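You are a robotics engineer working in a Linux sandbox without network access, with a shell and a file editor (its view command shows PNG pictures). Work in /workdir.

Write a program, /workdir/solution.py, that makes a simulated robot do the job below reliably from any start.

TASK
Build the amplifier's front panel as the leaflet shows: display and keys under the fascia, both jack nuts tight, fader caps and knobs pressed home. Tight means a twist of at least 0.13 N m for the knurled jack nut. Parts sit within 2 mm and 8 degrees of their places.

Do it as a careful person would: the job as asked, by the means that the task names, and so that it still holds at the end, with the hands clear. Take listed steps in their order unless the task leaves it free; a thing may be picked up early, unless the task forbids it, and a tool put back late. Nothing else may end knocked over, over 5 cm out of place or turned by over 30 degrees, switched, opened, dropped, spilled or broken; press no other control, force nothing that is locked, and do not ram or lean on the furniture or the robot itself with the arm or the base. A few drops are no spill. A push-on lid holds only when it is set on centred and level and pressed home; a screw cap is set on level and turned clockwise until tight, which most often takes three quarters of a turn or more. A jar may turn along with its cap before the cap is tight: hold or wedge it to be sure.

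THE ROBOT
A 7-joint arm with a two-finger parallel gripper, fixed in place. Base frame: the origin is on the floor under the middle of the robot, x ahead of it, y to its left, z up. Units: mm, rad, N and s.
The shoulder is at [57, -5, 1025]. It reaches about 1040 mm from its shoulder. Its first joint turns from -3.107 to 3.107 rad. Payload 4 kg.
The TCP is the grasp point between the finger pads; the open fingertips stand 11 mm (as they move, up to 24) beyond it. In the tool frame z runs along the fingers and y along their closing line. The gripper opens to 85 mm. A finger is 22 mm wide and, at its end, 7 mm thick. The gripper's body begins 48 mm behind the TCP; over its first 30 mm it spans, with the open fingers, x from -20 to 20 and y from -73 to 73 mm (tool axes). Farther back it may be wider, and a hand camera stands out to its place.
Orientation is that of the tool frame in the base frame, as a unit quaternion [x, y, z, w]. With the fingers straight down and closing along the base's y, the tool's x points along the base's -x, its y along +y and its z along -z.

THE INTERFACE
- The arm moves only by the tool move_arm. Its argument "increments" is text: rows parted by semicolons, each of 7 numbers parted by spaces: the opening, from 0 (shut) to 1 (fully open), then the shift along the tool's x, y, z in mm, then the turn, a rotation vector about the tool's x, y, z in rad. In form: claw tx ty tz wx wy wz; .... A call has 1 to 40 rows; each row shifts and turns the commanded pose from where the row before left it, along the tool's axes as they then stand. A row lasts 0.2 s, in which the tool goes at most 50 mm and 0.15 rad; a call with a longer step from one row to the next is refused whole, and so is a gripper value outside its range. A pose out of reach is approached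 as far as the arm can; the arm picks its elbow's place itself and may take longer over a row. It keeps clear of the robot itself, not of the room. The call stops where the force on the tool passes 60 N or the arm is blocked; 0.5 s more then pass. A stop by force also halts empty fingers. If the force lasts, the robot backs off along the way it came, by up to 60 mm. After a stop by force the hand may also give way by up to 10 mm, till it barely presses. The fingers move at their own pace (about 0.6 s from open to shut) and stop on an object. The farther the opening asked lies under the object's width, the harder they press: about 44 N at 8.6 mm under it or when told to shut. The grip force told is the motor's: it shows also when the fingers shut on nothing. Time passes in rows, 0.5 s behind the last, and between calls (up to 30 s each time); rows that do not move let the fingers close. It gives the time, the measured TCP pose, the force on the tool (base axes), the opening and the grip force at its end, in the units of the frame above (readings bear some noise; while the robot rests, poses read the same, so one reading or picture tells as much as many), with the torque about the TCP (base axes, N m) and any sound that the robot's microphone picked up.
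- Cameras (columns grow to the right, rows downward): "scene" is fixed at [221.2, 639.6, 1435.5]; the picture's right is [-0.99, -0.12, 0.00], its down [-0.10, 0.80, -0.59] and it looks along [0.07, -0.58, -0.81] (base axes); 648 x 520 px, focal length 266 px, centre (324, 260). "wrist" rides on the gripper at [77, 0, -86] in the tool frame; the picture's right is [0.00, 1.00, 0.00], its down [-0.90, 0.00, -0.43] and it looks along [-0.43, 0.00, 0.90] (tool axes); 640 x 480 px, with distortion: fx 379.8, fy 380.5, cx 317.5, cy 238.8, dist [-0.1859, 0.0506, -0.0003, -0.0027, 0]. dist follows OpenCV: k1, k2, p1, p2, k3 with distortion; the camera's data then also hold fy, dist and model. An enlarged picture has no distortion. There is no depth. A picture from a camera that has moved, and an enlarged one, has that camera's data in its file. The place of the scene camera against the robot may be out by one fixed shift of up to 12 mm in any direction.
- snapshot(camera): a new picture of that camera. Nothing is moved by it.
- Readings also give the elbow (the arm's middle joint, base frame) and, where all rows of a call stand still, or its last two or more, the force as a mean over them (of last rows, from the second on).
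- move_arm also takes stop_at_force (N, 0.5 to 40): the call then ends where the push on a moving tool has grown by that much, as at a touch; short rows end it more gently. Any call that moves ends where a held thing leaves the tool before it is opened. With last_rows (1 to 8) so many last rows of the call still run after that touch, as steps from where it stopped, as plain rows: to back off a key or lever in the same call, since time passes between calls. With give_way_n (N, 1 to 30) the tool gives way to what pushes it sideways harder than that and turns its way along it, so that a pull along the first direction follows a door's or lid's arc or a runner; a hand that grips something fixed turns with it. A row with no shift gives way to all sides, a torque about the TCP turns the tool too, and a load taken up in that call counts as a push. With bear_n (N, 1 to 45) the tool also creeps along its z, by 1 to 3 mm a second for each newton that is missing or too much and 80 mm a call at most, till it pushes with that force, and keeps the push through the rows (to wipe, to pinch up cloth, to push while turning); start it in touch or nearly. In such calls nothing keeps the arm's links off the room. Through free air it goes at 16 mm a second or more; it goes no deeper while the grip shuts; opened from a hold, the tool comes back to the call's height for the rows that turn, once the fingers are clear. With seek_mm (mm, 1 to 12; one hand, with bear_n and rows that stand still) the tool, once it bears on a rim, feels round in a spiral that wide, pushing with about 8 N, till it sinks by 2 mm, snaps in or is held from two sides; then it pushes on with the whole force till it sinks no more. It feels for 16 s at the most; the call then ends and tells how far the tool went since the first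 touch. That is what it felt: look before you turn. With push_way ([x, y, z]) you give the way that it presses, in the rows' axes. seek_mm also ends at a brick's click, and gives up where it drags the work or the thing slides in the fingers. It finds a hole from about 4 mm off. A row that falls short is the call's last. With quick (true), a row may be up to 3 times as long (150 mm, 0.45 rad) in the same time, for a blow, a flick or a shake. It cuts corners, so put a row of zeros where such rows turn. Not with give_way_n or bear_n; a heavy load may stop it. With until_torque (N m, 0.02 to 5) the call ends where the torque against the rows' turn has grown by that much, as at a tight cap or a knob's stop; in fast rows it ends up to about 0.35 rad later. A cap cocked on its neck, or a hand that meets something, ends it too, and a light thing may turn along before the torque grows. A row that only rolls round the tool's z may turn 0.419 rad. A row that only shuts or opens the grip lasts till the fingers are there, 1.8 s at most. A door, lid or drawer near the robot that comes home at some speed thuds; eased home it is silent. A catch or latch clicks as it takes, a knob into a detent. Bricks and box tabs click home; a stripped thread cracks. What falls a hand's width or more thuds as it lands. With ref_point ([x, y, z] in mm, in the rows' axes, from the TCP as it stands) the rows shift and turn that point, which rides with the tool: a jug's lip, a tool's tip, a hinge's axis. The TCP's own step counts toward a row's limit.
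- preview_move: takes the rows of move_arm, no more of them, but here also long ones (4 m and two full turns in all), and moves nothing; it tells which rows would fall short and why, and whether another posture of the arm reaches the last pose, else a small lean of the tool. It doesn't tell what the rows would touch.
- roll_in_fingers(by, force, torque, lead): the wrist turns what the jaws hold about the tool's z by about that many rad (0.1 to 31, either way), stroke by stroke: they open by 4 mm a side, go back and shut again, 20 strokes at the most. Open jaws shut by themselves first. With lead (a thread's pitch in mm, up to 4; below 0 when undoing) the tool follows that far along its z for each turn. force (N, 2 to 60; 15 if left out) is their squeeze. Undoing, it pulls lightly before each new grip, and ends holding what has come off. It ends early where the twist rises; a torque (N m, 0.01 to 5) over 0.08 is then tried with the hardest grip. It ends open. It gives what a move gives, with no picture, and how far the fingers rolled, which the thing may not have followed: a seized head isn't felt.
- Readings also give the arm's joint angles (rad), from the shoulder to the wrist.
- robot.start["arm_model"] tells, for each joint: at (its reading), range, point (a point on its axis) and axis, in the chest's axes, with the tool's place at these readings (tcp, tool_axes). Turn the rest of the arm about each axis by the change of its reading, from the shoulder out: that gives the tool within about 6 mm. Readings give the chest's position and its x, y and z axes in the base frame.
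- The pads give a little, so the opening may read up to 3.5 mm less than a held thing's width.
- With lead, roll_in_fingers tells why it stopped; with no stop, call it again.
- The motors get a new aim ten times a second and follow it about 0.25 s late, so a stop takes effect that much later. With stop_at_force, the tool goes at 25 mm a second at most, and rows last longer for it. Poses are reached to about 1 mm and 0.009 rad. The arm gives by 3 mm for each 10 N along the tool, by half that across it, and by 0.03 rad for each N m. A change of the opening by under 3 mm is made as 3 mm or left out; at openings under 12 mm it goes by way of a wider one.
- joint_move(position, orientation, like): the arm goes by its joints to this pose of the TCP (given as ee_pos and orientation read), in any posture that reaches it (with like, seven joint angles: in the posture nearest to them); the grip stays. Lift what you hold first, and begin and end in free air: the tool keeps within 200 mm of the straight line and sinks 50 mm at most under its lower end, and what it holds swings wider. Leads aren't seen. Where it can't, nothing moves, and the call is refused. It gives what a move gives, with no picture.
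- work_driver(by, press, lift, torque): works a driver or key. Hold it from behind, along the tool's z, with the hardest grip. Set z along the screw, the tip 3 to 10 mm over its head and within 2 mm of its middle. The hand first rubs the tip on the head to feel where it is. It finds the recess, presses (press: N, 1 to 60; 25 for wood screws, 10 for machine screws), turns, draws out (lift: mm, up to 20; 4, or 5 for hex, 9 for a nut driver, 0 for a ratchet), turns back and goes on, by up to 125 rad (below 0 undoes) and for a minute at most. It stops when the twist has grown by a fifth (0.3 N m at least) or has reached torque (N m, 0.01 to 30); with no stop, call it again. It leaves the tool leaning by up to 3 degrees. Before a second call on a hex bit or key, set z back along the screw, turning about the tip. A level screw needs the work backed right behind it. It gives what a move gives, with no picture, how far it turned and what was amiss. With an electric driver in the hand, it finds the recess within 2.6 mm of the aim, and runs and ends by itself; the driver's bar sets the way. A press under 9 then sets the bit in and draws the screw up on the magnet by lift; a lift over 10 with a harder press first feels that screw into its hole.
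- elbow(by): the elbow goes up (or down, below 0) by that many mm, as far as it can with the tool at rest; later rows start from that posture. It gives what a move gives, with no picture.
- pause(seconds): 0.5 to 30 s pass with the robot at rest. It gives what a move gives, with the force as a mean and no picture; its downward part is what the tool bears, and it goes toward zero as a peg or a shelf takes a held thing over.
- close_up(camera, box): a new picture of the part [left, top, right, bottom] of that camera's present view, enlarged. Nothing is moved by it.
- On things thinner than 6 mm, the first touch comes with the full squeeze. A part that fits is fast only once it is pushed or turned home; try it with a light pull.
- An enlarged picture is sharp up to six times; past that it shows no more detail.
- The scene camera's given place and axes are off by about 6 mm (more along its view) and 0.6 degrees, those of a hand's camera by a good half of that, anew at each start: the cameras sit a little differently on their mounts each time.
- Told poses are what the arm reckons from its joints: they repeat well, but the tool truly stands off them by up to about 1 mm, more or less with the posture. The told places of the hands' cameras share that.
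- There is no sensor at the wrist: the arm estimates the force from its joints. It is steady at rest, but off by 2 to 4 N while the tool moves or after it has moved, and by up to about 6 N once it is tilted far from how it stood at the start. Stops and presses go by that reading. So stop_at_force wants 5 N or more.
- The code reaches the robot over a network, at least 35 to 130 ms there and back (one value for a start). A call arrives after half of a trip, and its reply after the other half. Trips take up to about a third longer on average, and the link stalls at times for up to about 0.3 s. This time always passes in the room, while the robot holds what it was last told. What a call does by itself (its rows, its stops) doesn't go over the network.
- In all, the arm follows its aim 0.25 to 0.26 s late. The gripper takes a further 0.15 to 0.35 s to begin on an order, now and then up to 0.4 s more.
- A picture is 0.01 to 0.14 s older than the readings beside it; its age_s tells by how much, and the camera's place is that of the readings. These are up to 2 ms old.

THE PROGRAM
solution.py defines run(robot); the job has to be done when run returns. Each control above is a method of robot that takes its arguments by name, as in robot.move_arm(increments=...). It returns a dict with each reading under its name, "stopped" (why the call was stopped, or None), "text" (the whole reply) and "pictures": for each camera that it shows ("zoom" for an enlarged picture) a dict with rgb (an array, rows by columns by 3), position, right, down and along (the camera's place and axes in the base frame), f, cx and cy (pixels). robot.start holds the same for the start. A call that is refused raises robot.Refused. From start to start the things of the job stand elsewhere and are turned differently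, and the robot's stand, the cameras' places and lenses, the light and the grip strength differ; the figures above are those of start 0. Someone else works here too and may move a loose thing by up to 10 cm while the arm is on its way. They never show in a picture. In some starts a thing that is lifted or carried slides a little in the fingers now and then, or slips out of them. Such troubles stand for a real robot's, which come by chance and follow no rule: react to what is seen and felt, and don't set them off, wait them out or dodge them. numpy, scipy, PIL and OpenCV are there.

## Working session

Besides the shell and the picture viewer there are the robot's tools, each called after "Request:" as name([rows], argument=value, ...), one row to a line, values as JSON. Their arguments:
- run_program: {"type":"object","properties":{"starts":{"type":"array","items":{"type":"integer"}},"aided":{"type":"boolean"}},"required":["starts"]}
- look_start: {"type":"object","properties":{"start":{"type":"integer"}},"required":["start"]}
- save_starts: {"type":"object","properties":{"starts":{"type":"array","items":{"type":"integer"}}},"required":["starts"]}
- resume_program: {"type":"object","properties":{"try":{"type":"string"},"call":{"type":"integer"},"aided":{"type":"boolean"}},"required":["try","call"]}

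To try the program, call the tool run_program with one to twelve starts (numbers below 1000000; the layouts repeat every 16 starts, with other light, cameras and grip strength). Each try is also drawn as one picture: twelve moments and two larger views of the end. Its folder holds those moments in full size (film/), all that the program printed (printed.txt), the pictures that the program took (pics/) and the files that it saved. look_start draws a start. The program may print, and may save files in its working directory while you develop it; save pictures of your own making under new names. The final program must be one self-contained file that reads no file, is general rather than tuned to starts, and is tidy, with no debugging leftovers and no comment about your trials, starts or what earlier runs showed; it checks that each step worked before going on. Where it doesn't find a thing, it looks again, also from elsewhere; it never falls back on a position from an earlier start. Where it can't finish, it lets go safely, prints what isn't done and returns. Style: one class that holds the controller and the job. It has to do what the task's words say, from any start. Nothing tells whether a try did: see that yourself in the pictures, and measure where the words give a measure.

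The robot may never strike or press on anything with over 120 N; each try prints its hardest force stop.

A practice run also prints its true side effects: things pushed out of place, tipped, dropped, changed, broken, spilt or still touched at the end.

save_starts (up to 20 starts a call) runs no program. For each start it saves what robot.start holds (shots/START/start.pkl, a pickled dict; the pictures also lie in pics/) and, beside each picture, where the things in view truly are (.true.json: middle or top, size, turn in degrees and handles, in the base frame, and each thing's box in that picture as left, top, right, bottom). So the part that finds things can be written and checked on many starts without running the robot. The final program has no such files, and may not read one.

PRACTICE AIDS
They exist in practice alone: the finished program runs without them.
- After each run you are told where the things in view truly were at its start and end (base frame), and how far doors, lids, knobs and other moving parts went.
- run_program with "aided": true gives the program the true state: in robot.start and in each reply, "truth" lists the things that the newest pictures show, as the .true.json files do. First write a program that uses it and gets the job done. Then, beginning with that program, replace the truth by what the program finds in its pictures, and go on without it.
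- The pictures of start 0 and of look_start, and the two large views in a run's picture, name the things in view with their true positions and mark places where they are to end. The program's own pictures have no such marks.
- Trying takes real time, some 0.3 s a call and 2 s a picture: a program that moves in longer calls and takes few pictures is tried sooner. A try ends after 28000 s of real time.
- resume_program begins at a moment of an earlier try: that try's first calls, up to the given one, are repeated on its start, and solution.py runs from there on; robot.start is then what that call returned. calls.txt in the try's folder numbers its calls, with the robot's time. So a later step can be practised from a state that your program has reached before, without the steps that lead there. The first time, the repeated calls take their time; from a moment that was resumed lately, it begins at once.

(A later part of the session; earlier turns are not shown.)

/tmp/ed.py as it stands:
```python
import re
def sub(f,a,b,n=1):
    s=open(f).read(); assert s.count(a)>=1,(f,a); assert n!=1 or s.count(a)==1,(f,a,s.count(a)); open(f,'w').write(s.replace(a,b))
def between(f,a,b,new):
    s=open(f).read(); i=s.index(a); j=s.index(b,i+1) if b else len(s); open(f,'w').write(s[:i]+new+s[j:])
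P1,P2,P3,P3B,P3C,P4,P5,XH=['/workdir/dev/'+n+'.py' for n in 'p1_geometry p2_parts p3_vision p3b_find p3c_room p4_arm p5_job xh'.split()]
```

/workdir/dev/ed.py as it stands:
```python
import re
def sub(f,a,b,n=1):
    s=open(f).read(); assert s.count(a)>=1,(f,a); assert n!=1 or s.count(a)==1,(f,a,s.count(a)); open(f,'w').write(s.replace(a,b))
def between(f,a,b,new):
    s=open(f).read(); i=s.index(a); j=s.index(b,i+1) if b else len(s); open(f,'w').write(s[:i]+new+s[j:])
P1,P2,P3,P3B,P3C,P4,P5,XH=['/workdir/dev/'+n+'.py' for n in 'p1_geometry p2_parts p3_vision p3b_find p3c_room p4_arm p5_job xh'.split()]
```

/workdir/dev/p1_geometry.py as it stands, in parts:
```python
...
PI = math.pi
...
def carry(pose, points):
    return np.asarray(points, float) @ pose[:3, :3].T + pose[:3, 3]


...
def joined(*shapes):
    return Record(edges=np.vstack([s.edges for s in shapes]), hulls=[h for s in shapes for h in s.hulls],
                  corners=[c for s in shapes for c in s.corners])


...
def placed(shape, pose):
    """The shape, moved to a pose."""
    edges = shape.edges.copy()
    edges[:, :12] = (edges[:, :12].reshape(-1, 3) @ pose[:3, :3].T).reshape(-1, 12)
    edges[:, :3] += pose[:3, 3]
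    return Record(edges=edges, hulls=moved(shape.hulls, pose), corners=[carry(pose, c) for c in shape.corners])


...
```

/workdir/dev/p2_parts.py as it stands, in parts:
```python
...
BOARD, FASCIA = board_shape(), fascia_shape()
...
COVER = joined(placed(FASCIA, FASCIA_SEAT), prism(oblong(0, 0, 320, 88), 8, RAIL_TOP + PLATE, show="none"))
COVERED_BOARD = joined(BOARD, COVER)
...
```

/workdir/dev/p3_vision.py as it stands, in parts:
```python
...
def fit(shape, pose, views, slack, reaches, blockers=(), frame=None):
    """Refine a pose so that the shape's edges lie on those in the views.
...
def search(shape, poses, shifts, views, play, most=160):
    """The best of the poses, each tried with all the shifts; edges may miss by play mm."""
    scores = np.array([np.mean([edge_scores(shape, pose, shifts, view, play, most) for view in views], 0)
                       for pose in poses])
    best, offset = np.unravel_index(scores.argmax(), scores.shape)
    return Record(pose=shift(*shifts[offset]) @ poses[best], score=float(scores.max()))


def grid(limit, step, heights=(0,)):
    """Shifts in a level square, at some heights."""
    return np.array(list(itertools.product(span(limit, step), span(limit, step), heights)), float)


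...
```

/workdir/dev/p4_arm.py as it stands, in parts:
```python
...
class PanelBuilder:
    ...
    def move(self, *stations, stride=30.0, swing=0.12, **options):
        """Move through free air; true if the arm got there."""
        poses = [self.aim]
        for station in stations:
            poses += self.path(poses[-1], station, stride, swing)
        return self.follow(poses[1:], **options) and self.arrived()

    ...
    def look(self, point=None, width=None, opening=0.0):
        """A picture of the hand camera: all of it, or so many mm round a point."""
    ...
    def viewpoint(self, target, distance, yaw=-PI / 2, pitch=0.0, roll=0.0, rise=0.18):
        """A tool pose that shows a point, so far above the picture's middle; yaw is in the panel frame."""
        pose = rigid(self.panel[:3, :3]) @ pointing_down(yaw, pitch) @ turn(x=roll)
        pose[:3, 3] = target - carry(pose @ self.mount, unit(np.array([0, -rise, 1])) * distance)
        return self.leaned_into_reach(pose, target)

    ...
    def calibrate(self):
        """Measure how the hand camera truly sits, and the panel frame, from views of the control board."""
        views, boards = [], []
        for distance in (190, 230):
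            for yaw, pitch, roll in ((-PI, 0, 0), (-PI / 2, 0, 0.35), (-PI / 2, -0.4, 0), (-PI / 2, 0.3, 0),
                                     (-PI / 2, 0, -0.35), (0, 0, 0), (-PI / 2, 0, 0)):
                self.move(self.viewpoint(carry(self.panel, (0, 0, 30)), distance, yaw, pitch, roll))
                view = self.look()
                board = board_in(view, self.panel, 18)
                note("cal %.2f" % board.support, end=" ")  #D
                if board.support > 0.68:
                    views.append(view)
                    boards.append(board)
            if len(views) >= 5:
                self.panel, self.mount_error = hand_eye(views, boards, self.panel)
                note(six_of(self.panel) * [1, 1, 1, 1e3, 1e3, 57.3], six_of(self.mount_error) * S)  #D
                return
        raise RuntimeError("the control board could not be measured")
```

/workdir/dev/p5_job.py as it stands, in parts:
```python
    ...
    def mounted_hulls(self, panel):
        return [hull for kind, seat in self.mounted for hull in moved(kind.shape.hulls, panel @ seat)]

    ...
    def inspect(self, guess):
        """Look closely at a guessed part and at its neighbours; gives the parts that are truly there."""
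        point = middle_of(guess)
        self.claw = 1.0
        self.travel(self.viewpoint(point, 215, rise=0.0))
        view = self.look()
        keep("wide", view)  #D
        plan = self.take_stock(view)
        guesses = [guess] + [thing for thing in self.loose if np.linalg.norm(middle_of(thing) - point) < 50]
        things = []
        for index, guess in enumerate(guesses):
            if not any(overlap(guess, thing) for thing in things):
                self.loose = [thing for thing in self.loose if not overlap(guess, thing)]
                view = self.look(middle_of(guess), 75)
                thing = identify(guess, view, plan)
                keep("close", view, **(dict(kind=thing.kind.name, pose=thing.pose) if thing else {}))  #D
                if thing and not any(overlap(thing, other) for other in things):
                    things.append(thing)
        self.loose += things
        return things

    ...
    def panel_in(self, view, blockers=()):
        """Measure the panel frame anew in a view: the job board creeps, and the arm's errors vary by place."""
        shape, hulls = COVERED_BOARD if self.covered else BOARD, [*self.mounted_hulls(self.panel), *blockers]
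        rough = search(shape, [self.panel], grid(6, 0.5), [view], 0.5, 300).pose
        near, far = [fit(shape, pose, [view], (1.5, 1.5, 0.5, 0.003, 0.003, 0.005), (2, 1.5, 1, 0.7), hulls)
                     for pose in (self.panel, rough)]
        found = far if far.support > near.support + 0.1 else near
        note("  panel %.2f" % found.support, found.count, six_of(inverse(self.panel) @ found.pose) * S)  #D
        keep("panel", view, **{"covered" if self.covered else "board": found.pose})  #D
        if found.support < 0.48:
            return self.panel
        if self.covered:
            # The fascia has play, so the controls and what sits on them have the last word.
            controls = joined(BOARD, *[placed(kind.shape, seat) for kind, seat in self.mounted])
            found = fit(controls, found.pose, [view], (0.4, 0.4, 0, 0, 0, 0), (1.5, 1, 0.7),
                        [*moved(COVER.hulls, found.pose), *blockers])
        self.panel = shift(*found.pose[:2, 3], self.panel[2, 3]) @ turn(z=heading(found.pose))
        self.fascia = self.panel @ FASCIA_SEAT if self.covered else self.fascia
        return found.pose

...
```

```bash
cd /workdir; mkdir -p bak/v4; cp dev/p*_*.py bak/v4/; python - <<'E'
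exec(open('/workdir/dev/ed.py').read())
between(P5,'''        shape, hulls = COVERED_BOARD if self.covered else BOARD, [*self.mounted_hulls(self.panel), *blockers]''','''        found = far if''','''        controls = joined(BOARD, *[placed(kind.shape, seat) for kind, seat in self.mounted])
        shape = joined(controls, COVER) if self.covered else controls
        rough = search(shape, [self.panel], grid(6, 0.5), [view], 0.5, 300).pose
        near, far = [fit(shape, pose, [view], (1.5, 1.5, 0.5, 0.003, 0.003, 0.005), (2, 1.5, 1, 0.7), blockers)
                     for pose in (self.panel, rough)]
''')
sub(P5,'''have the last word.
            controls = joined(BOARD, *[placed(kind.shape, seat) for kind, seat in self.mounted])
''','''have the last word.
''')
between(P4,'''            for yaw, pitch, roll in ((-PI, 0, 0)''','''                view = self.look()
                board''','''            for x, yaw, pitch, roll in ((0, -PI, 0, 0), (0, -PI / 2, 0, 0.35), (0, -PI / 2, -0.4, 0),
                                        (0, -PI / 2, 0.3, 0), (0, -PI / 2, 0, -0.35), (0, 0, 0, 0),
                                        (-130, -PI / 2, 0, 0), (130, -PI / 2, 0, 0)):
                self.move(self.viewpoint(carry(self.panel, (x, 0, 30)), distance, yaw, pitch, roll))
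''')
sub(P4,'if len(views) >= 5:','if len(views) >= 6:')
E
grep -n "COVERED_BOARD" dev/p*_*.py; cat dev/p3_vision.py
```

```text
dev/p2_parts.py:55:COVERED_BOARD = joined(BOARD, COVER)
dev/p5_job.py:107:        blockers = moved((COVERED_BOARD if self.covered else BOARD).hulls, self.panel) + self.mounted_hulls(self.panel)
# ---------------------------------------------------------------- pictures

def view_of(picture):
    """A picture with its lens and the pose of its camera, as the robot tells it."""
    axes = np.array([picture["right"], picture["down"], picture["along"]], float).T
    told = rigid(Rotation.from_matrix(axes).as_matrix(), picture["position"])
    return Record(rgb=np.asarray(picture["rgb"], np.float32), told=told, camera=told, hand=[],
                  focal=np.array([picture["f"], picture.get("fy") or picture["f"]], float),
                  centre=np.array([picture["cx"], picture["cy"]], float),
                  dist=picture.get("dist"), cache={})


def pixels(view, seen):
    """Where points, given in the camera's frame, fall in the picture."""
    depth = np.maximum(seen[..., 2], 1.0)
    x, y = np.clip(seen[..., 0] / depth, -2, 2), np.clip(seen[..., 1] / depth, -2, 2)
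    if view.dist is not None:
        k1, k2, p1, p2, k3 = (float(k) for k in view.dist)
        r2 = x * x + y * y
        gain = 1 + r2 * (k1 + r2 * (k2 + r2 * k3))
        x, y = (x * gain + 2 * p1 * x * y + p2 * (r2 + 2 * x * x),
                y * gain + 2 * p2 * x * y + p1 * (r2 + 2 * y * y))
    return np.stack([x * view.focal[0] + view.centre[0], y * view.focal[1] + view.centre[1]], -1)


def project(view, points):
    return pixels(view, carry(inverse(view.camera), points))


def inside(view, spots, margin=0.0):
    height, width = view.rgb.shape[:2]
    x, y = spots[..., 0], spots[..., 1]
    return (x >= margin) & (x <= width - 1 - margin) & (y >= margin) & (y <= height - 1 - margin)


def blurred(view, sigma):
    """The picture, smoothed, with more contrast in its dark parts."""
    sigma = round(max(sigma, 0.7) * 4) / 4
    if sigma not in view.cache:
        view.cache[sigma] = cv2.GaussianBlur(22 * np.sqrt(view.rgb + 8), (0, 0), sigma)
    return view.cache[sigma]


def sample(image, spots):
    spots = spots.astype(np.float32)
    return cv2.remap(image, spots[..., 0], spots[..., 1], cv2.INTER_LINEAR, None, cv2.BORDER_REPLICATE)


def colours_at(view, points):
    """The colours at an array (rows by columns) of points, and where the view holds them."""
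    spots = project(view, points)
    clear = inside(view, spots, 1)
    if view.hand:
        clear[clear] = ~hidden(points[clear], view.camera[:3, 3], view.hand)
    return sample(view.rgb, spots), clear


def plan_grid(frame, xs, ys, z):
    x, y = np.meshgrid(xs, ys)
    return carry(frame, np.stack([x, y, np.full(x.shape, z)], -1))


# ---------------------------------------------------------------- fitting edge models

def visible_edges(shape, pose, view, blockers=()):
    hulls = shape.hulls + moved(view.hand + list(blockers), inverse(pose))
    edges = seen_from(carry(inverse(pose), view.camera[:3, 3]), shape.edges, hulls)
    return edges[inside(view, project(view, carry(pose, edges[:, :3])), 4)]


def match_edges(edges, pose, view, reach):
    """Search across each edge, by reach mm either way, for the picture's own edge."""
    if not len(edges):
        return None
    seen = inverse(view.camera) @ pose
    points = carry(seen, edges[:, :3])
    spots = pixels(view, points)
    along = unit(pixels(view, carry(seen, edges[:, :3] + 0.3 * edges[:, 3:6])) - spots)
    across = np.c_[-along[:, 1], along[:, 0]]
    scale = view.focal[0] / points[:, 2]
    span = np.maximum(reach * scale, 1.6)
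    image = blurred(view, np.median(span) / 5)
    steps = np.linspace(-1.25, 1.25, 21)
    line = spots[:, None] + (span[:, None] * steps)[..., None] * across[:, None]
    sideways = (along * np.maximum(0.8 * scale, 1)[:, None])[:, None]
    profile = sum(sample(image, line + k * sideways) for k in (-1, -0.5, 0, 0.5, 1)) / 5
    slope = profile[:, 2:] - profile[:, :-2]
    slope -= np.median(slope, 1, keepdims=True) * (span > 3)[:, None, None]
    sign = edges[:, 13:14]
    strength = np.where(sign == 0, np.linalg.norm(slope, axis=2), slope.sum(2) * sign / 1.7)
    left, middle, right = strength[:, :-2], strength[:, 1:-1], strength[:, 2:]
    merit = middle * ((middle >= left) & (middle >= right)) * np.exp(-0.6 * steps[2:-2] ** 2)
    best = (np.arange(len(edges)), merit.argmax(1))
    bend = np.minimum(left[best] - 2 * middle[best] + right[best], -1e-6)
    offset = (steps[2:-2][best[1]] + 0.0625 * (left[best] - right[best]) / bend) * span
    contrast = np.maximum(merit[best], 0) * 10 * math.hypot(max(np.median(span) / 5, 0.7), 1) / span
    weight = contrast / (contrast + 30)
    return Record(points=edges[:, :3], target=spots + offset[:, None] * across, across=across,
                  scale=scale, weight=weight)


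def fit(shape, pose, views, slack, reaches, blockers=(), frame=None):
    """Refine a pose so that the shape's edges lie on those in the views.

    slack is the expected error of the pose along and about the axes of the frame (its own, if none);
    of several cameras, each may stand a little off too. Gives the pose, the share and the count of the
    shape's edges that the views bear out, and their balance against those that they do not.
    """
    frame = pose if frame is None else frame
    wobble = 0.4 * (len(views) > 1)

    def poses_of(x):
        body = frame @ motion(x[:6] * slack) @ inverse(frame) @ pose
        return [shift(*view.camera[:3, :2] @ off * wobble) @ body for view, off in zip(views, x[6:].reshape(-1, 2))] + [body]

    def misses(x):
        return np.concatenate([((project(view, carry(body, m.points)) - m.target) * m.across).sum(1) / m.scale
                               for view, body, m in zip(views, poses_of(x), matches) if m])

    x = np.zeros(6 + 2 * len(views))
    for reach in reaches:
        matches = [match_edges(visible_edges(shape, body, view, blockers), body, view, reach)
                   for view, body in zip(views, poses_of(x))]
        trust = np.concatenate([m.weight if m else [] for m in matches])
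        if len(trust) < 12:
            return Record(pose=pose, support=0.0, count=0, balance=-np.inf)
        miss = misses(x)
        slopes = np.stack([(misses(x + 1e-3 * e) - miss) / 1e-3 for e in np.eye(len(x))], 1)
        step = np.zeros(len(x))
        for spread in (0.8, 0.5, 0.35, 0.25, 0.25):
            weight = trust / (1 + ((miss + slopes @ step) / (spread * reach)) ** 2) ** 2 / (0.3 + 0.4 * reach) ** 2
            normal = slopes.T @ (slopes * weight[:, None]) + np.eye(len(x))
            step = -np.linalg.solve(normal, slopes.T @ (weight * miss) + x)
        x = x + step
    agree = (trust > 0.22) & (np.abs(misses(x)) < 0.5 * reaches[-1])
    return Record(pose=poses_of(x)[-1], support=agree.mean(), count=agree.sum(), balance=(agree - 0.45).sum())


def edge_maps(view, radius):
    """For each of 12 directions, how sharp an edge of that direction lies within radius pixels."""
    key = ("edges", round(radius))
    if "edges" not in view.cache:
        gx, gy = [cv2.Sobel(blurred(view, 1.0), cv2.CV_32F, *order) / 8 for order in ((1, 0), (0, 1))]
        cosine, sine = (gx * gx - gy * gy).sum(2), 2 * (gx * gy).sum(2)
        power = np.hypot(cosine, sine) + 1e-3
        view.cache["edges"] = [np.rint(255 * np.maximum(cosine * math.cos(angle) + sine * math.sin(angle), 0) ** 2
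                                       / (power * (power + 30))).astype(np.uint8) for angle in np.arange(12) * PI / 6]
    if key not in view.cache:
        size = (2 * (key[1] // 2) + 1,) * 2
        reach = np.ones((2 * key[1] + 1,) * 2, np.uint8)
        view.cache[key] = np.array([np.pad(cv2.blur(cv2.dilate(m, reach), size), 1) for m in view.cache["edges"]])
    return view.cache[key]


def edge_scores(shape, pose, shifts, view, play, most):
    """How well the shape's edges lie on edges of the view, for each small shift of a pose."""
    seen = inverse(view.camera) @ pose
    edges = visible_edges(shape, pose, view)
    edges = edges[::1 + len(edges) // most]
    points = carry(seen, edges[:, :3])
    probes = [np.zeros(3), *view.camera[:3, :3], edges[:, 3:6] @ seen[:3, :3].T]
    spots, *others = pixels(view, np.array([points + probe for probe in probes]))
    slopes = np.array(others) - spots
    column, row = [np.clip(spots[:, k] + 1.5 + shifts @ slopes[:3, :, k], 0, limit + 1).astype(np.int32)
                   for k, limit in enumerate(view.rgb.shape[1::-1])]
    direction = np.rint(np.arctan2(slopes[3, :, 0], -slopes[3, :, 1]) * 12 / PI).astype(int) % 12
    maps = edge_maps(view, max(1.0, play * view.focal[0] / max(seen[2, 3], 60)))
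    return maps[direction, row, column].sum(1) / 255 / (len(edges) + 4)


def search(shape, poses, shifts, views, play, most=160):
    """The best of the poses, each tried with all the shifts; edges may miss by play mm."""
    scores = np.array([np.mean([edge_scores(shape, pose, shifts, view, play, most) for view in views], 0)
                       for pose in poses])
    best, offset = np.unravel_index(scores.argmax(), scores.shape)
    return Record(pose=shift(*shifts[offset]) @ poses[best], score=float(scores.max()))


def grid(limit, step, heights=(0,)):
    """Shifts in a level square, at some heights."""
    return np.array(list(itertools.product(span(limit, step), span(limit, step), heights)), float)


def spun(pose, turns, centre=(0, 0, 0)):
    """The pose turned by each of the angles about an upright line through a point of its own."""
    pivot = shift(*carry(pose, centre))
    return [pivot @ turn(z=angle) @ inverse(pivot) @ pose for angle in turns]


def span(limit, step):
    return np.arange(-round(limit / step), round(limit / step) + 1) * step


# ---------------------------------------------------------------- finding things

def best_match(evidence, xs, ys, pattern, limit, angles):
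    """The level pose at which pattern(x, y), which ends within limit, best fits a map of evidence."""
    cell = xs[1] - xs[0]
    x, y = np.meshgrid(span(limit, cell), span(limit, cell))
    best = Record(score=-np.inf)
    for angle in angles:
        weights = pattern(x * math.cos(angle) + y * math.sin(angle), y * math.cos(angle) - x * math.sin(angle))
        scores = cv2.filter2D(evidence.astype(np.float32), -1, weights / np.abs(weights).sum(),
                              borderType=cv2.BORDER_CONSTANT)
        _, top, _, (column, row) = cv2.minMaxLoc(scores)
        if top > best.score:
            best = Record(score=top, pose=shift(xs[column], ys[row]) @ turn(z=angle))
    return best


def blueness(rgb):
    return np.clip((rgb[..., 2] - rgb[..., 0]) / (rgb.sum(-1) + 40) / 0.08 - 0.15, -1, 1)


def rough_panel(views):
    """The rough panel frame: a brown circuit board on a big blue board, on wood."""
    def pattern(x, y):
        weights = np.where((abs(x) < 385) & (abs(y + 95) < 215), -0.8, 0.0)
        weights[(abs(x) < 360) & (abs(y + 95) < 170)] = 1
        weights[(abs(x) < 170) & (y > -175) & (y < 55)] = 0
        weights[(abs(x) < 150) & (abs(y) < 42)] = -4
        return weights

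    xs = span(1020, 6.0)
    points = plan_grid(np.eye(4), xs, xs, BENCH_HEIGHT + 8)
    evidence = 0
    for view in views:
        rgb, clear = colours_at(view, points)
        evidence = evidence + blueness(rgb) * clear * (carry(inverse(view.camera), points)[..., 2] > 100)
    return shift(z=BENCH_HEIGHT) @ best_match(evidence, xs, xs, pattern, 490, np.radians(range(0, 360, 2))).pose


def board_in(view, guess, limit):
    """The control board in one view, within limit of a guess."""
    wide = limit > 20
    step = 3 if wide else 1.5
    rough = search(BOARD, spun(guess, span(0.06, 0.015) if wide else [0]),
                   grid(limit, step, span(20, 10) if wide else [0]), [view], 0.6 * step, 300)
    return fit(BOARD, rough.pose, [view], (5, 5, 8, 0.008, 0.008, 0.02), (4, 3, 2, 1.5, 1))


def hand_eye(views, boards, panel):
    """The level panel frame and the error of the camera's mount that best explain the boards seen."""
    corners = np.array(list(itertools.product((-120, 120), (-40, 40), (20, 55))), float)
    slack = np.array([3, 3, 3, 0.008, 0.008, 0.008])

    def unpack(x):
        return shift(*panel[:3, 3] + x[:3]) @ turn(z=heading(panel) + x[3] / 200), motion(x[4:] * slack)

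    def misses(x):
        frame, error = unpack(x)
        return np.concatenate([x[4:]] + [
            (pixels(view, carry(inverse(view.told @ error) @ frame, corners))
             - project(view, carry(board.pose, corners))).ravel() for view, board in zip(views, boards)])

    return unpack(least_squares(misses, np.zeros(10), loss="soft_l1").x)
```

```bash
cd /workdir; cat dev/p3b_find.py
```

```text
def ground_at(x, y):
    """The height of what lies under a place of the panel frame."""
    for body in (FOAM, JOB_BOARD):
        low, high = body.corners[0].min(0), body.corners[0].max(0)
        if low[0] < x < high[0] and low[1] < y < high[1]:
            return high[2]
    return BENCH_TOP


def resting(kind, rest):
    """The part's pose when it is turned by rest and lies centred on the plane z = 0."""
    corners = carry(turn(*rest), np.vstack(kind.shape.corners))
    x, y, _ = (corners.min(0) + corners.max(0)) / 2
    return shift(-x, -y, -corners[:, 2].min()) @ turn(*rest)


def middle_of(thing):
    return carry(thing.pose, thing.kind.middle * UP)


def board_blue(view, panel):
    """The job board's colour in a view."""
    rgb, clear = colours_at(view, plan_grid(panel, span(340, 5), span(150, 5) - 95, 0))
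    blue = rgb[clear & (rgb[..., 2] > 1.05 * rgb[..., 0]) & (rgb[..., 2] > rgb[..., 1])]
    return np.median(blue, 0) if len(blue) > 50 else np.array([115, 138, 160], np.float32)


def plan_of(view, panel, covers):
    """The bench from above, and how much each place differs from its surroundings.

    covers are the hulls of the big things whose places are known.
    """
    plan = Record(cell=2.0, z=6.0, eye=carry(inverse(panel), view.camera[:3, 3]), panel=panel, blue=board_blue(view, panel))
    plan.xs, plan.ys = span(460, plan.cell), span(240, plan.cell) - 100
    points = plan_grid(panel, plan.xs, plan.ys, plan.z)
    plan.rgb, plan.clear = colours_at(view, points)
    bare = plan.clear.copy()
    bare[bare] = ~hidden(points[bare], view.camera[:3, 3], covers)
    rgb = np.log(np.where(bare[..., None], plan.rgb, plan.blue) + 20)
    gaps = []
    for axis in (0, 1):
        padded = np.pad(np.moveaxis(rgb, axis, 0), ((40, 40), (0, 0), (0, 0)), "reflect")
        usual = np.sort([padded[k:k + rgb.shape[axis]] for k in range(0, 81, 8)], 0)[5]
        gaps.append(np.abs(rgb - np.moveaxis(usual, 0, axis)).max(2))
    plan.oddness = np.minimum(np.minimum(*gaps) / 0.35, 1) * bare
    return plan


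def odd_spots(plan):
    """The places on the bench where a loose part may lie."""
    on_bench = (np.abs(plan.ys + 98) < 200)[:, None] & (np.abs(plan.xs) < 410)
    oddness = cv2.GaussianBlur(plan.oddness * on_bench, (0, 0), 2.5)
    spots = []
    while oddness.max() > 0.42 and len(spots) < 50:
        row, column = np.unravel_index(oddness.argmax(), oddness.shape)
        spots.append((plan.xs[column], plan.ys[row]))
        cv2.circle(oddness, (int(column), int(row)), 7, 0, -1)
    return spots


def colour_gap(rgb, board, colour):
    """How far colours, seen beside the job board's, lie from a part's colour."""
    red, green, blue = np.moveaxis(np.log((rgb + 10) / (board + 10)), -1, 0)
    seen = np.stack([red - green, blue - green, (red + green + blue) / 3], -1)
    return np.linalg.norm((seen - COLOURS[colour]) * [1, 1, 0.6], axis=-1)


def appearance(kind, pose, plan):
    """The likeliest colour of a part at this pose, and how well the plan bears out such a part."""
    corners = np.vstack(kind.shape.corners)
    rays = carry(inverse(plan.panel) @ pose, corners) - plan.eye
    cells = ((plan.eye + rays * (plan.z - plan.eye[2]) / rays[:, 2:])[:, :2] - [plan.xs[0], plan.ys[0]]) / plan.cell
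    whole, core = [cv2.fillConvexPoly(np.zeros(plan.clear.shape, np.uint8), cv2.convexHull(
        np.rint(share * cells + (1 - share) * cells.mean(0)).astype(np.int32)), 1) for share in (1.05, 0.75)]
    gaps = {name: colour_gap(np.array(cv2.mean(plan.rgb, core)[:3]), plan.blue, name) for name in kind.colours}
    colour = min(gaps, key=gaps.get)
    return Record(colour=colour, match=math.exp(-(gaps[colour] / 0.45) ** 4), fill=cv2.mean(plan.oddness, core)[0],
                  whole=plan.clear[whole > 0].all())


def best_lying(kind, rest, spot, view, panel):
    """The best match, near a spot, of a part that lies in one of its ways."""
    limit, step = 14 if kind is VOLUME else 10, 2
    period = 2 * PI if rest[0] % PI or rest[1] else kind.symmetry
    centre = kind.middle * UP
    pose = panel @ shift(*spot, ground_at(*spot)) @ resting(kind, rest)
    turns = np.arange(0, period or 0.1, PI / 10)
    pose = search(kind.shape, spun(pose, turns, centre), grid(limit, step), [view], 0.6 * step, 60).pose
    turns = span(0.16, 0.053) if period else [0]
    return search(kind.shape, spun(pose, turns, centre), grid(step, step / 3), [view], 0.6)


def things_in(view, plan, thorough):
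    """The loose parts that a wide view shows whole; if thorough, also those that have toppled."""
    spots = odd_spots(plan)
    guesses, things = [], []
    for toppled in (False, True)[:1 + thorough]:
        for spot in spots:
            upright = plan.panel @ shift(*spot, ground_at(*spot))
            if any(thing.merit > 0.6 and within(thing, carry(upright, 6 * UP), 10) for thing in things):
                continue
            for kind in SMALL_KINDS:
                if appearance(kind, upright, plan).match < 0.02:
                    continue
                for rest in kind.rests if toppled else [UPRIGHT]:
                    found = best_lying(kind, rest, spot, view, plan.panel)
                    looks = appearance(kind, found.pose, plan)
                    merit = found.score * looks.match * min(1.0, looks.fill / 0.7)
                    guesses.append(Record(kind=kind, colour=looks.colour, pose=found.pose, whole=looks.whole,
                                          merit=merit * (0.8 if toppled else 1)))
            things = []
            for guess in sorted(guesses, key=lambda g: -g.merit):
                if guess.merit > 0.25 and not any(overlap(guess, thing) for thing in things):
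                    things.append(guess)
    return [thing for thing in things if thing.whole]


def refit(thing, view, slack=2.0):
    """The part's pose on the bench, measured again in a close view."""
    return fit(thing.kind.shape, thing.pose, [view], (slack, slack, 0.2, 0.01, 0.01, 0.05 * slack), (2, 1.5, 1, 0.7),
               frame=shift(*middle_of(thing)))


def right_way_up(kind, pose, views, guess):
    """The ends of a nut or the volume knob differ only by a bevelled mouth in the foot; if neither shows, go by a guess."""
    def plainness(way):
        bodies = [(fit(kind.shape, way, [view], (0.5, 0.5, 0.5, 0, 0, 0), (0.7, 0.5)).pose, view)
                  for view in views if squareness(way, view) > least_squareness]
        return (sum(0.15 - fit(mouth, body, [view], (slack, slack, 0, 0, 0, 0), (0.5, 0.5)).support for body, view in bodies)
                + 0.01 * way[:3, 2] @ guess[:3, 2])

    if kind is not NUT and kind is not VOLUME:
        return pose
    diameter, slack, least_squareness = (12.0, 0.1, 0.7) if kind is NUT else (7.8, 0.5, 0.25)
    mouth = mark(disc(0, 0, diameter, 24), kind.size[2], 0)
    return max(pose, pose @ shift(z=kind.size[2]) @ turn(*ON_HEAD), key=plainness)


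def identify(guess, view, plan):
    """The part that a close view shows where a guess lies, if any."""
    spot = carry(inverse(plan.panel), middle_of(guess))[:2]
    best = Record(merit=0.0)
    for toppled in (False, True):
        for kind in SMALL_KINDS:
            if appearance(kind, plan.panel @ shift(*spot, ground_at(*spot)), plan).match < 0.02:
                continue
            for rest in kind.rests if toppled else [UPRIGHT]:
                found = refit(Record(kind=kind, pose=best_lying(kind, rest, spot, view, plan.panel).pose), view)
                looks = appearance(kind, found.pose, plan)
                merit = found.support * min(1.0, looks.match / 0.6) * (0.92 if toppled else 1)
                note("    id", kind.name, looks.colour, rest, "%.2f %.2f" % (found.support, looks.match))  #D
                if merit > best.merit:
                    pose = right_way_up(kind, found.pose, [view], guess.pose)
                    best = Record(kind=kind, colour=looks.colour, pose=pose, merit=merit)
        if best.merit > 0.7:
            break
    return best if best.merit > 0.5 else None


def held_in(view, kind, held):
    """A part's pose in the hand: where it was taken, or where it has sunk or swung to between the pads."""
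    pose = view.tool @ held
    pinch = rigid(view.tool[:3, :3], carry(pose, kind.pinch * UP))
    swings = [pinch @ turn(y=angle) @ inverse(pinch) @ pose for angle in span(0.4, 0.05)]
    slides = np.array(list(itertools.product(span(7, 0.7), [0], span(7, 0.7) + 3))) @ pinch[:3, :3].T
    sunk = search(kind.shape, [pose], np.outer(np.arange(0, 10, 0.4), -UP), [view], 0.5).pose
    swung = search(kind.shape, swings, slides, [view], 0.5).pose
    fits = [fit(kind.shape, start, [view], (0.7, 0.7, 1, 0.02, 0.02, 0.02), (2, 1.5, 1, 0.7, 0.5), frame=pinch)
            for start in (pose, sunk)]
    fits.append(fit(kind.shape, swung, [view], (2, 0.7, 2, 0.02, 0.1, 0.02), (1.5, 1, 1, 0.7, 0.5), frame=pinch))
    found = fits[np.argmax([found.count * likelihood for found, likelihood in zip(fits, (1, 0.8, 0.6))])]
    note("  held", *["%.2f/%d" % (f.support, f.count) for f in fits], six_of(inverse(pinch) @ found.pose @ inverse(pose) @ pinch) * S)  #D
    note("  SLID") if found is not fits[0] else None  #D
    keep("held", view, kind=kind.name, pose=found.pose, prior=pose)  #D
    return inverse(view.tool) @ found.pose if found.support > 0.35 else None


def within(thing, point, margin):
    x, y, z = carry(inverse(thing.pose), point)
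    length, width, height = thing.kind.size
    beside = max(abs(x) - length / 2, abs(y) - width / 2) if thing.kind.symmetry else math.hypot(x, y) - width / 2
    return max(beside, -z, z - height) < margin


def overlap(a, b):
    return within(a, middle_of(b), 5) or within(b, middle_of(a), 5)


def mosaic(views, panel, xs, ys, z):
    """The bench from above, each place from the nearest view, scaled to the board's blue in it."""
    points = plan_grid(panel, xs, ys, z)
    colours, nearest = np.zeros(points.shape), np.full(points.shape[:2], np.inf)
    for view in views:
        rgb, clear = colours_at(view, points)
        distance = np.linalg.norm(points - view.camera[:3, 3], axis=2)
        clear &= distance < nearest
        colours[clear], nearest[clear] = (rgb[clear] + 10) / (board_blue(view, panel) + 10), distance[clear]
    return colours, np.isfinite(nearest) & (ys > BENCH_EDGE)[:, None] & (abs(xs) < 386)


def slab(length, width, rim):
    def pattern(x, y):
        outside = np.maximum(abs(x) - length / 2, abs(y) - width / 2)
        return np.where(outside < 0, 1.0, np.where(outside < rim, -0.5, 0.0))
    return pattern


def rough_display(views, panel):
    """Where a dark grey slab lies."""
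    xs, ys = span(420, 2.0), span(220, 2.0) - 110
    colours, known = mosaic(views, panel, xs, ys, 4)
    known &= (abs(xs) > 172) | (abs(ys) > 56)[:, None]
    red, green, blue = np.moveaxis(np.log(colours + 1e-3), -1, 0)
    tint = np.hypot(red - green - 0.12, blue - green + 0.14)
    grey = np.clip(np.minimum((0.15 - green) / 0.15, (0.11 - tint - 0.1 * green) / 0.04), -1, 1)
    grey = cv2.morphologyEx(np.where(known, grey, -1), cv2.MORPH_CLOSE, np.ones((5, 5))) * known
    found = best_match(grey, xs, ys, slab(66, 24, 8), 46, np.radians(range(0, 180, 5)))
    x, y = found.pose[:2, 3]
    return panel @ found.pose @ shift(z=ground_at(x, y) - 4)


def changes(colour, points, before, after, panel, covers):
    """How much points of the panel frame have taken on a colour from one view to another, and how well both show them.

    panel is the frame that the points had in the first view.
    """
    (old, was_clear), (new, clear) = colours_at(before, carry(panel, points)), colours_at(after, carry(after.panel, points))
    eye, blue = carry(inverse(after.panel), after.camera[:3, 3]), board_blue(after, after.panel)
    clear &= was_clear
    weight = clear * (300 / np.linalg.norm(points - eye, axis=2)) ** 4 + 1e-4
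    clear[clear] = ~hidden(points[clear], eye, covers)
    old = (old + 20) * np.median(((new + 20) / (old + 20))[clear], 0) - 20
    gap, play = colour_gap(new, blue, colour), np.ones((3, 3))
    likeness = (gap < colour_gap(old.clip(0), blue, colour) + 0.12) & (gap < colour_gap(new, blue, "bare"))
    change = np.maximum(new - cv2.dilate(old, play), cv2.erode(old, play) - new) / (np.minimum(old, new) + 20)
    return clear * np.clip(change.max(2) / 0.16, 0, 1) * likeness * np.exp(-(gap / 0.6) ** 4), weight


def newcomers(kind, colour, before, after, panel_top, covers):
    """Rough poses at which something like the part has turned up between two surveys, the likeliest first."""
    xs, ys = span(450, 1.5), span(260, 1.5) - 60
    x, y = np.meshgrid(xs, ys)
    ground = np.where((abs(x) < 165) & (abs(y) < 48), panel_top, np.where(y > 73, BENCH_TOP, 0))
    points = np.stack([x, y, ground + 8], -1)
    evidence = np.ones(x.shape)
    # What was there before has either crept along with the job board or stayed with the bench.
    for frames in (before, after):
        shares, weights = zip(*[changes(colour, points, old, new, frame.panel, covers)
                                for old, new, frame in zip(before, after, frames)])
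        evidence = np.minimum(evidence, np.average(shares, 0, weights))
    length, width = kind.size[0], min(kind.size[1:])
    for _ in range(3):
        found = best_match(evidence, xs, ys, slab(length, width, 0), length, np.radians(range(0, 180, 10)))
        note("  newcomer %.2f" % found.score, found.pose[:2, 3])  #D
        if found.score < 0.25:
            return
        distance = np.hypot(x - found.pose[0, 3], y - found.pose[1, 3])
        evidence[distance < length / 2 + 10] = 0
        yield after[0].panel @ found.pose @ shift(z=ground.flat[distance.argmin()] + 10 - kind.middle)


def tumbled_in(views, kind, guess, blockers):
    """A small part near a guess, however it lies."""
    def refined(pose):
        return fit(kind.shape, pose, views, (2, 2, 2, 0.2, 0.2, 0.2), (3, 2, 1.5, 1, 0.7), blockers, pose @ centre)

    centre = shift(z=kind.middle)
    tries = []
    for tilt in np.linspace(0, PI, 9):
        for yaw in np.linspace(0, 2 * PI, max(1, round(18 * math.sin(tilt))), endpoint=False):
            poses = [guess @ centre @ turn(z=yaw) @ turn(x=tilt) @ turn(z=spin) @ inverse(centre)
                     for spin in np.arange(0, kind.symmetry or 0.1, PI / 8)]
            tries.append(search(kind.shape, poses, grid(10, 2, span(12, 2)), views, 1.2, 50))
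    fits = [refined(rough.pose) for rough in sorted(tries, key=lambda rough: -rough.score)[:8]]
    body = max(fits, key=lambda found: found.balance).pose
    flips = map(rigid, Rotation.create_group("O").as_matrix()) if kind.symmetry else (turn(), turn(*ON_HEAD))
    return max((refined(body @ centre @ flip @ inverse(centre)) for flip in flips), key=lambda found: found.balance)


def rough_fascia(views, panel):
    """Where a big pale plate lies; which way round is left open."""
    xs, ys = span(420, 3.0), span(210, 3.0) - 110
    colours, known = mosaic(views, panel, xs, ys, 12)
    red, green, blue = np.moveaxis(np.log(colours + 1e-3), -1, 0)
    pale = np.clip(np.minimum((0.33 - abs(red - blue - 0.5)) / 0.1, (green + 0.25) / 0.15), -1, 1)
    return panel @ best_match(pale * known, xs, ys, slab(320, 88, 14), 186, np.radians(range(0, 180, 2))).pose


def fascia_in(views, guess):
    """The fascia near a guess, the right way round: flat on the bench or else aslant on something."""
    views = sorted(views, key=lambda view: np.linalg.norm(project(view, guess[:3, 3]) - view.centre * [1, 0.7]))[:3]
    slants = [turn(roll, pitch) for roll in span(0.8, 0.1) for pitch in span(0.15, 0.05)]
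    fits = []
    for tilts, heights, slack in (([turn()], [0], (3, 3, 2, 0.01, 0.01, 0.03)),
                                  (slants, range(0, 61, 5), (4, 4, 6, 0.1, 0.05, 0.03))):
        for way in spun(guess, (0, PI)):
            poses = [level @ tilt for level in spun(way, span(0.06, 0.03)) for tilt in tilts]
            rough = search(FASCIA, poses, grid(24, 3, heights), views[:1], 2.5, 120)
            fits.append(fit(FASCIA, rough.pose, views, slack, (6, 5, 4, 3, 2, 1.5, 1)))
        found = max(fits, key=lambda found: found.support)
        note("  fits", ["%.2f" % f.support for f in fits])  #D
        if found.support > 0.9:
            break
    return found


def squareness(pose, view):
    """How squarely a view meets the upper face of a thing at this pose."""
    return unit(view.camera[:3, 3] - pose[:3, 3]) @ pose[:3, 2]


def lettering(pose, views):
    """How well green print shows on the display: much on its left (its digits), less on its right (its unit)."""
    xs = span(27, 0.5)
    points = plan_grid(pose, xs, span(7, 0.5), 17.3)
    merits = []
    for view in views:
        if squareness(pose, view) > 0.4:
            rgb, clear = colours_at(view, points)
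            greenness = np.log((rgb[..., 1] + 10) / (rgb[..., 0] + 10))
            printed = (greenness > np.percentile(greenness, 30) + 0.15) * clear
            merits.append(2 * printed[:, xs < -8].mean() - printed[:, xs > 8].mean())
    return np.mean(merits or [0.0])


def display_in(views, guess):
    """The display near a guess, however it lies; where no print shows, its face is turned away."""
    centre = shift(z=DISPLAY.middle)
    tries = []
    for roll, pitch in itertools.product(np.arange(0, PI, PI / 10), span(0.4, 0.2)):
        poses = [guess @ centre @ turn(z=yaw) @ turn(y=pitch) @ turn(x=roll) @ inverse(centre) for yaw in span(0.3, 0.1)]
        tries.append(search(DISPLAY_BODY, poses, grid(15, 3, span(9, 3)), views, 2.0, 50))
    fits = [fit(DISPLAY_BODY, rough.pose, views, (4, 4, 4, 0.2, 0.15, 0.1), (4, 3, 2, 1.5, 1))
            for rough in sorted(tries, key=lambda rough: -rough.score)[:8]]
    body = max(fits, key=lambda found: found.support).pose
    ways = [body @ centre @ turn(*flip) @ inverse(centre) for flip in ((0, 0, 0), (0, 0, PI), (PI, 0, 0), (0, PI, 0))]
    body = max(ways, key=lambda pose: lettering(pose, views) - 0.1 * max(squareness(pose, view) for view in views))
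    tries = [search(DISPLAY.shape, [body @ centre @ turn(x=roll) @ inverse(centre)], grid(3, 0.75, span(3, 0.75)), views, 0.6)
             for roll in span(0.56, 0.07)]
    fits = [fit(DISPLAY.shape, rough.pose, views, (1, 1, 1, 0.1, 0.05, 0.05), (1.5, 1.5, 1, 0.8, 0.7), frame=body @ centre)
            for rough in tries]
    return max(fits, key=lambda found: found.support)
```

```bash
cd /workdir; sed -n '1,/== 1 /p' runs/033_start1135/notes.txt | cut -c1-260; echo; sed -n '1,/== 1 /p' runs/033_start1121/notes.txt | cut -c1-260
```

```text
panel 0.9 [-16.42   5.8    1.3   -3.64  -4.23   7.53]
cal 0.94 cal 0.96 cal 0.91 cal 0.96 cal 0.96 cal 0.96 cal 0.97 [ 545.76 -166.7   748.38    0.      0.    -85.39] [-0.68 -2.27  2.78 -0.51 -2.   -2.89]
  fits ['0.99', '0.41']
fascia 0.99 [   0.12 -130.37   -0.15   -0.     -0.07    0.03]
stock bra-jac(-226,-127)0.91 yel-key(-287,-33)0.87 red-key(-312,21)0.86 whi-key(-236,-34)0.86 blu-key(-262,22)0.82 bra-jac(-317,-127)0.81 gre-key(-211,22)0.80 bla-fad(-331,-87)0.60 bla-fad(-378,-64)0.53 bla-fad(-364,-69)0.47 bla-fad(-383,-246)0.29 bla-fad(-413
== 0 display call 30 log 7 t 49.4 cpu 8
display 0.69 [-349.94  -74.69   -7.24    7.88  -13.24  -22.81]
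  no plan
  plan 11.51 66 lean 0.63 0.11 roll -0.59 -0.99 tip [ 0.    2.88 13.66] to [ 310.08 -147.09    0.65]
  take 0.32 [-0.97  0.54  0.08]
display 0.70 [-349.87  -74.28   -6.98    8.41  -12.65  -23.12]
  no plan
  plan 10.70 66 lean 0.62 0.11 roll -0.58 -0.99 tip [ 0.    2.88 13.66] to [ 310.08 -147.09    0.65]
  take 0.39 [-0.82  0.07  0.04]
display 0.67 [-349.81  -74.45   -7.02    8.36  -12.89  -23.02]
  no plan
  plan 10.79 66 lean 0.62 0.11 roll -0.59 -0.99 tip [ 0.    2.88 13.66] to [ 310.08 -147.09    0.65]
  take 0.37 [-1.03 -0.38  0.06]
display 0.68 [-349.8   -74.44   -7.02    8.23  -13.04  -22.91]
  plan 3.83 22 lean 0.24 0.35 roll -2.45 -0.91 tip [-8.46  0.   14.19] to [-74.   22.   28.4]
  take 0.61 [1.06 0.48 0.02]
  grip 22.1 [-0.54 -0.   -1.08 -0.   -4.62  0.  ] [0.7, -0.5, 5.4]
  held 0.45/58 0.45/58 0.72/93 [-0.32  0.2  -0.51  1.89  3.4   5.63]
  panel 0.80 127 [-0.45  0.03 -0.14  0.35 -0.8   0.58]
  push 0.4,0.2,11.1 F0,0,0 | -0.0,0.3,9.6 F1,-1,-0 | 0.0,-0.4,7.0 F1,-0,-0 | 0.1,-0.2,5.8 F2,-0,2 | 0.1,-0.4,5.2 F3,0,3 | 0.0,-0.3,4.9 F4,-2,4 | 0.0,-0.2,4.7 F2,-4,9 | 0.2,-0.3,3.4 F3,-5,15
  push 0.2,-0.3,3.4 F3,-5,15 | -0.1,-0.4,2.3 F2,-6,20 | -0.3,-0.5,-2.2 F1,-1,20!
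  panel 0.79 122 [ 0.33  0.56  0.01  0.3   0.36 -1.13]
  check 0.75 [ 0.21 -0.07  0.55  2.78  2.48  1.39]
== 1 blue key call 86 log 27 t 221.2 cpu 177

panel 0.83 [-21.18  -0.32   2.04  -1.98   2.2    8.54]
cal 0.95 cal 0.97 cal 0.97 cal 0.98 cal 0.95 cal 0.96 cal 0.99 [627.86 336.74 748.68   0.     0.   -39.81] [ 1.32 -2.44  2.74 -1.02 -0.3   5.18]
  fits ['0.96', '0.41']
fascia 0.96 [  -0.21 -129.69    0.35   -0.22    0.03    0.07]
stock red-key(-312,21)0.87 bra-jac(-301,-120)0.85 whi-key(-230,-26)0.85 yel-key(-286,-35)0.83 gre-key(-227,21)0.81 blu-key(-260,20)0.75 whi-key(-225,-117)0.56 bla-fad(-384,-252)0.36 bla-fad(0,-224)0.84 bla-fad(-74,-222)0.83 bla-fad(-132,-217)0.82 bla-fad(-238,
== 0 display call 30 log 7 t 45.0 cpu 8
display 0.78 [-215.38 -259.94   -3.02    3.05  -60.91  152.51]
  no plan
  plan 5.26 66 lean 0.14 0.02 roll 0.34 -0.75 tip [0.   1.29 9.9 ] to [ 225.17 -203.      0.65]
  take 0.88 [-0.1  -0.16  0.01]
  grip 66.0 [ 0.06 -0.   -0.53  0.   -0.47 -0.  ] [-0.7, -0.2, 1.8]
  held 0.71/110 0.71/110 0.69/107 [-0.2   0.12 -0.3  -0.09  4.93 -0.61]
  push 0.3,-0.6,2.9 F0,0,0 | -0.4,0.2,1.5 F0,1,-0 | -0.3,0.4,0.5 F0,0,2 | 0.1,0.4,0.4 F-2,-1,6
display 0.72 [ 224.73 -202.29    0.19  -28.71  -28.76   86.6 ]
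  plan 2.23 66 lean 0.55 0.09 roll 1.24 0.25 tip [ 0.   -8.62  6.24] to [-74.   22.   28.4]
  take 0.88 [0.76 0.36 0.08]
  grip 66.0 [-0.69  0.   -0.48 -0.   -1.6  -0.  ] [-0.8, -1.0, 1.1]
  ** call 71 move_arm stopped in row 11: the held thing left the tool; the commanded pose is now the measured one heard: thud w 0.0 [618.0, 236.4, 873.3]
  fits ['0.95', '0.41']
fascia 0.95 [  -0.11 -129.55    0.36   -0.03    0.06    0.02]
stock bra-jac(-300,-119)0.86 red-key(-312,20)0.85 whi-key(-230,-26)0.83 yel-key(-285,-35)0.82 gre-key(-227,22)0.80 blu-key(-260,20)0.76 bra-jac(-224,-118)0.60 bla-fad(-380,-240)0.28 bla-fad(-0,-223)0.85 bla-fad(-74,-221)0.84 bla-fad(-132,-218)0.82 bla-fad(110,
  newcomer 1.00 [ 82.5 -73.5]
  newcomer 0.64 [-214.5 -271.5]
  newcomer 0.10 [  4.5 171. ]
  posture [-0.48  0.14 -0.71 -0.02  1.25 -0.3  -1.1 ]
display 0.75 [ 83.54 -73.45  20.62  18.97 177.8   -1.07]
  no plan
  plan 13.00 66 lean 0.43 1.18 roll -2.28 2.47 tip [-0.   -2.28 13.26] to [ 220.35 -210.53   10.62]
  posture [ 0.39  0.08  0.65  0.02 -0.81  0.31  0.62]
  take 0.53 [-0.05  0.16 -0.01]
  grip 66.0 [-0.46 -0.   -0.65  0.    0.33 -0.  ] [-0.6, -2.4, 2.6]
  posture [-0.47  0.46 -1.43 -0.03  1.56 -0.33 -0.86]
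  ** call 109 move_arm None heard: thud w 54.8 [661.1, 29.0, 938.6]
  ** call 110 joint_move the held thing left the tool; the commanded pose is now the measured one w 23.2 [661.3, 29.0, 938.9]
  posture [-0.51  0.17 -0.85 -0.02  1.22  0.03 -1.01]
  fits ['0.95', '0.41']
fascia 0.95 [  -0.23 -129.75    0.22    0.02    0.07    0.01]
stock bra-jac(-301,-120)0.87 red-key(-312,20)0.86 whi-key(-230,-26)0.85 yel-key(-285,-35)0.83 gre-key(-228,21)0.81 blu-key(-260,21)0.74 whi-key(-223,-118)0.59 bla-fad(-74,-222)0.84 bla-fad(0,-224)0.83 bla-fad(-132,-217)0.82 bla-fad(110,-225)0.85 bla-fad(55,-22
  newcomer 0.84 [ 180. -129.]
  newcomer 0.64 [-213.  -271.5]
  newcomer 0.10 [-343.5   93. ]
  posture [-0.45  0.14 -0.71 -0.02  0.9  -0.29 -0.73]
display 0.71 [ 182.25 -131.43   19.67  167.39   57.72   -2.95]
  no plan
  plan 12.61 22 lean 0.06 0.00 roll -0.24 0.37 tip [ 0.   0.  14.7] to [ 298. -203.   17.]
  take 0.69 [-0.72 -0.16  0.01]
  grip 22.3 [-0.14  0.   -0.28  0.   -1.21 -0.  ] [0.3, -0.3, 0.4]
  held 0.54/57 0.60/63 0.57/60 [-0.01  0.34  0.11 -0.81 -1.29 -3.48]
  push 0.3,-0.6,3.4 F0,0,0 | -0.9,-0.4,1.4 F1,-0,1 | -0.1,0.2,1.2 F0,-2,4 | 0.2,0.2,1.2 F-0,-2,6
display 0.76 [ 298.84 -202.52   17.99 -152.48  -88.11    3.75]
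  no plan
  plan 10.44 66 lean 1.14 0.39 roll -2.35 0.96 tip [0.   4.96 5.71] to [ 199.65 -201.47   10.62]
  posture [ 0.46  0.29  1.24  0.03 -1.38 -0.37  0.7 ]
  take 0.67 [-0.05 -0.24  0.01]
  ** call 169 move_arm stopped in row 5: the force on the tool changed by as much as was asked; the commanded pose now lies on the row's line, as far along as the tool got w 77.2 [725.0, 0.2, 783.1]
  posture [-0.47  0.22 -0.91 -0.02  1.1  -0.2  -0.8 ]
display 0.64 [ 297.46 -201.83   17.74  151.67   87.75    3.7 ]
  no plan
  plan 12.71 66 lean 0.62 1.09 roll 1.21 2.48 tip [-0.    0.2  11.45] to [ 208.35 -216.53   10.62]
  take 0.48 [ 0.07  0.55 -0.04]
  grip 66.0 [-0.53  0.   -1.44 -0.   -4.86  0.  ] [0.4, -0.2, 3.7]
  held 0.42/50 0.48/58 0.52/62 [-0.47 -0.01 -0.48 -0.35 10.95  3.2 ]
  push -0.7,0.2,3.0 F0,0,0 | 0.7,-0.4,1.7 F-0,0,1 | 0.6,-0.3,1.6 F1,-0,4 | 0.6,-0.1,1.5 F1,-1,7
display 0.78 [ 208.36 -215.5    10.15   29.5  -109.44 -110.86]
  no plan
  plan 7.71 66 lean 0.77 0.11 roll -2.30 1.17 tip [ 0.   -1.41 10.13] to [ 215.91 -122.92    0.65]
  posture [ 0.28  0.12  1.01  0.02 -0.9  -0.07  0.4 ]
  take 0.68 [-0.06 -0.67  0.  ]
  grip 66.0 [ 0.38 -0.   -0.21 -0.   -1.78  0.  ] [-0.1, -0.4, 1.3]
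  held 0.54/39 0.54/39 0.54/39 [-0.19 -0.06 -0.35 -3.36  1.31  5.04]
  push 0.3,-0.5,2.2 F0,0,0 | 0.0,0.5,0.3 F-0,0,0 | 0.1,0.1,0.1 F0,1,1 | 0.1,0.3,-0.0 F-2,-1,5
  posture [-0.55  0.26 -0.98 -0.02  1.46 -0.23 -1.17]
display 0.84 [ 215.76 -122.03    0.69   36.37    9.8    28.85]
  plan 3.96 66 lean 0.91 0.26 roll 2.22 0.33 tip [-0.    2.9  11.84] to [-74.   22.   28.4]
  take 0.93 [-0.38  0.31 -0.01]
  grip 66.0 [ 0.13 -0.   -0.09 -0.    0.42 -0.  ] [-2.3, -0.8, 1.8]
  held 0.64/89 0.64/89 0.64/88 [-0.11  0.21 -0.17  0.62 -2.23 -1.53]
  panel 0.89 152 [-0.12  0.22  0.23  0.16  0.46  0.43]
  push 0.1,0.0,10.5 F0,0,0 | 0.1,-0.1,9.3 F0,-0,1 | 0.4,0.1,8.2 F-0,0,3 | 0.2,0.0,7.3 F-1,-0,5 | 0.5,-0.0,6.7 F-1,-2,10 | 0.5,-0.0,6.3 F-1,-4,14 | 0.2,0.0,4.7 F-2,-5,17 | 0.3,-0.1,4.2 F-1,-6,20
  panel 0.80 123 [ 0.25 -0.38  0.17  0.26  0.48 -0.67]
  check 0.70 [ 0.17 -0.09  4.47  1.7   1.39 -1.79]
  ** call 270 move_arm stopped in row 3: the force on the tool passed its limit at 60 N (the readings are from after the stop); the commanded pose is now the measured one w 0.0 [585.1, 400.2, 815.7]
  push -0.1,-0.2,8.5 F0,0,0 | 0.3,-0.3,6.5 F-1,1,-1 | 0.5,-0.0,5.4 F-1,-0,1 | 0.4,0.1,5.4 F-1,-2,4 | 0.4,-0.1,5.4 F-0,-1,7 | 0.4,0.1,5.3 F-0,-4,12 | 0.4,0.1,5.3 F-1,-6,17 | 0.4,-0.1,4.9 F-0,-6,21
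  panel 0.80 123 [-0.3   0.31  0.03  0.21  0.52  0.07]
  check 0.72 [ 0.18 -0.08  0.18  1.32  1.87 -0.62]
== 1 blue key call 274 log 63 t 610.8 cpu 306
```

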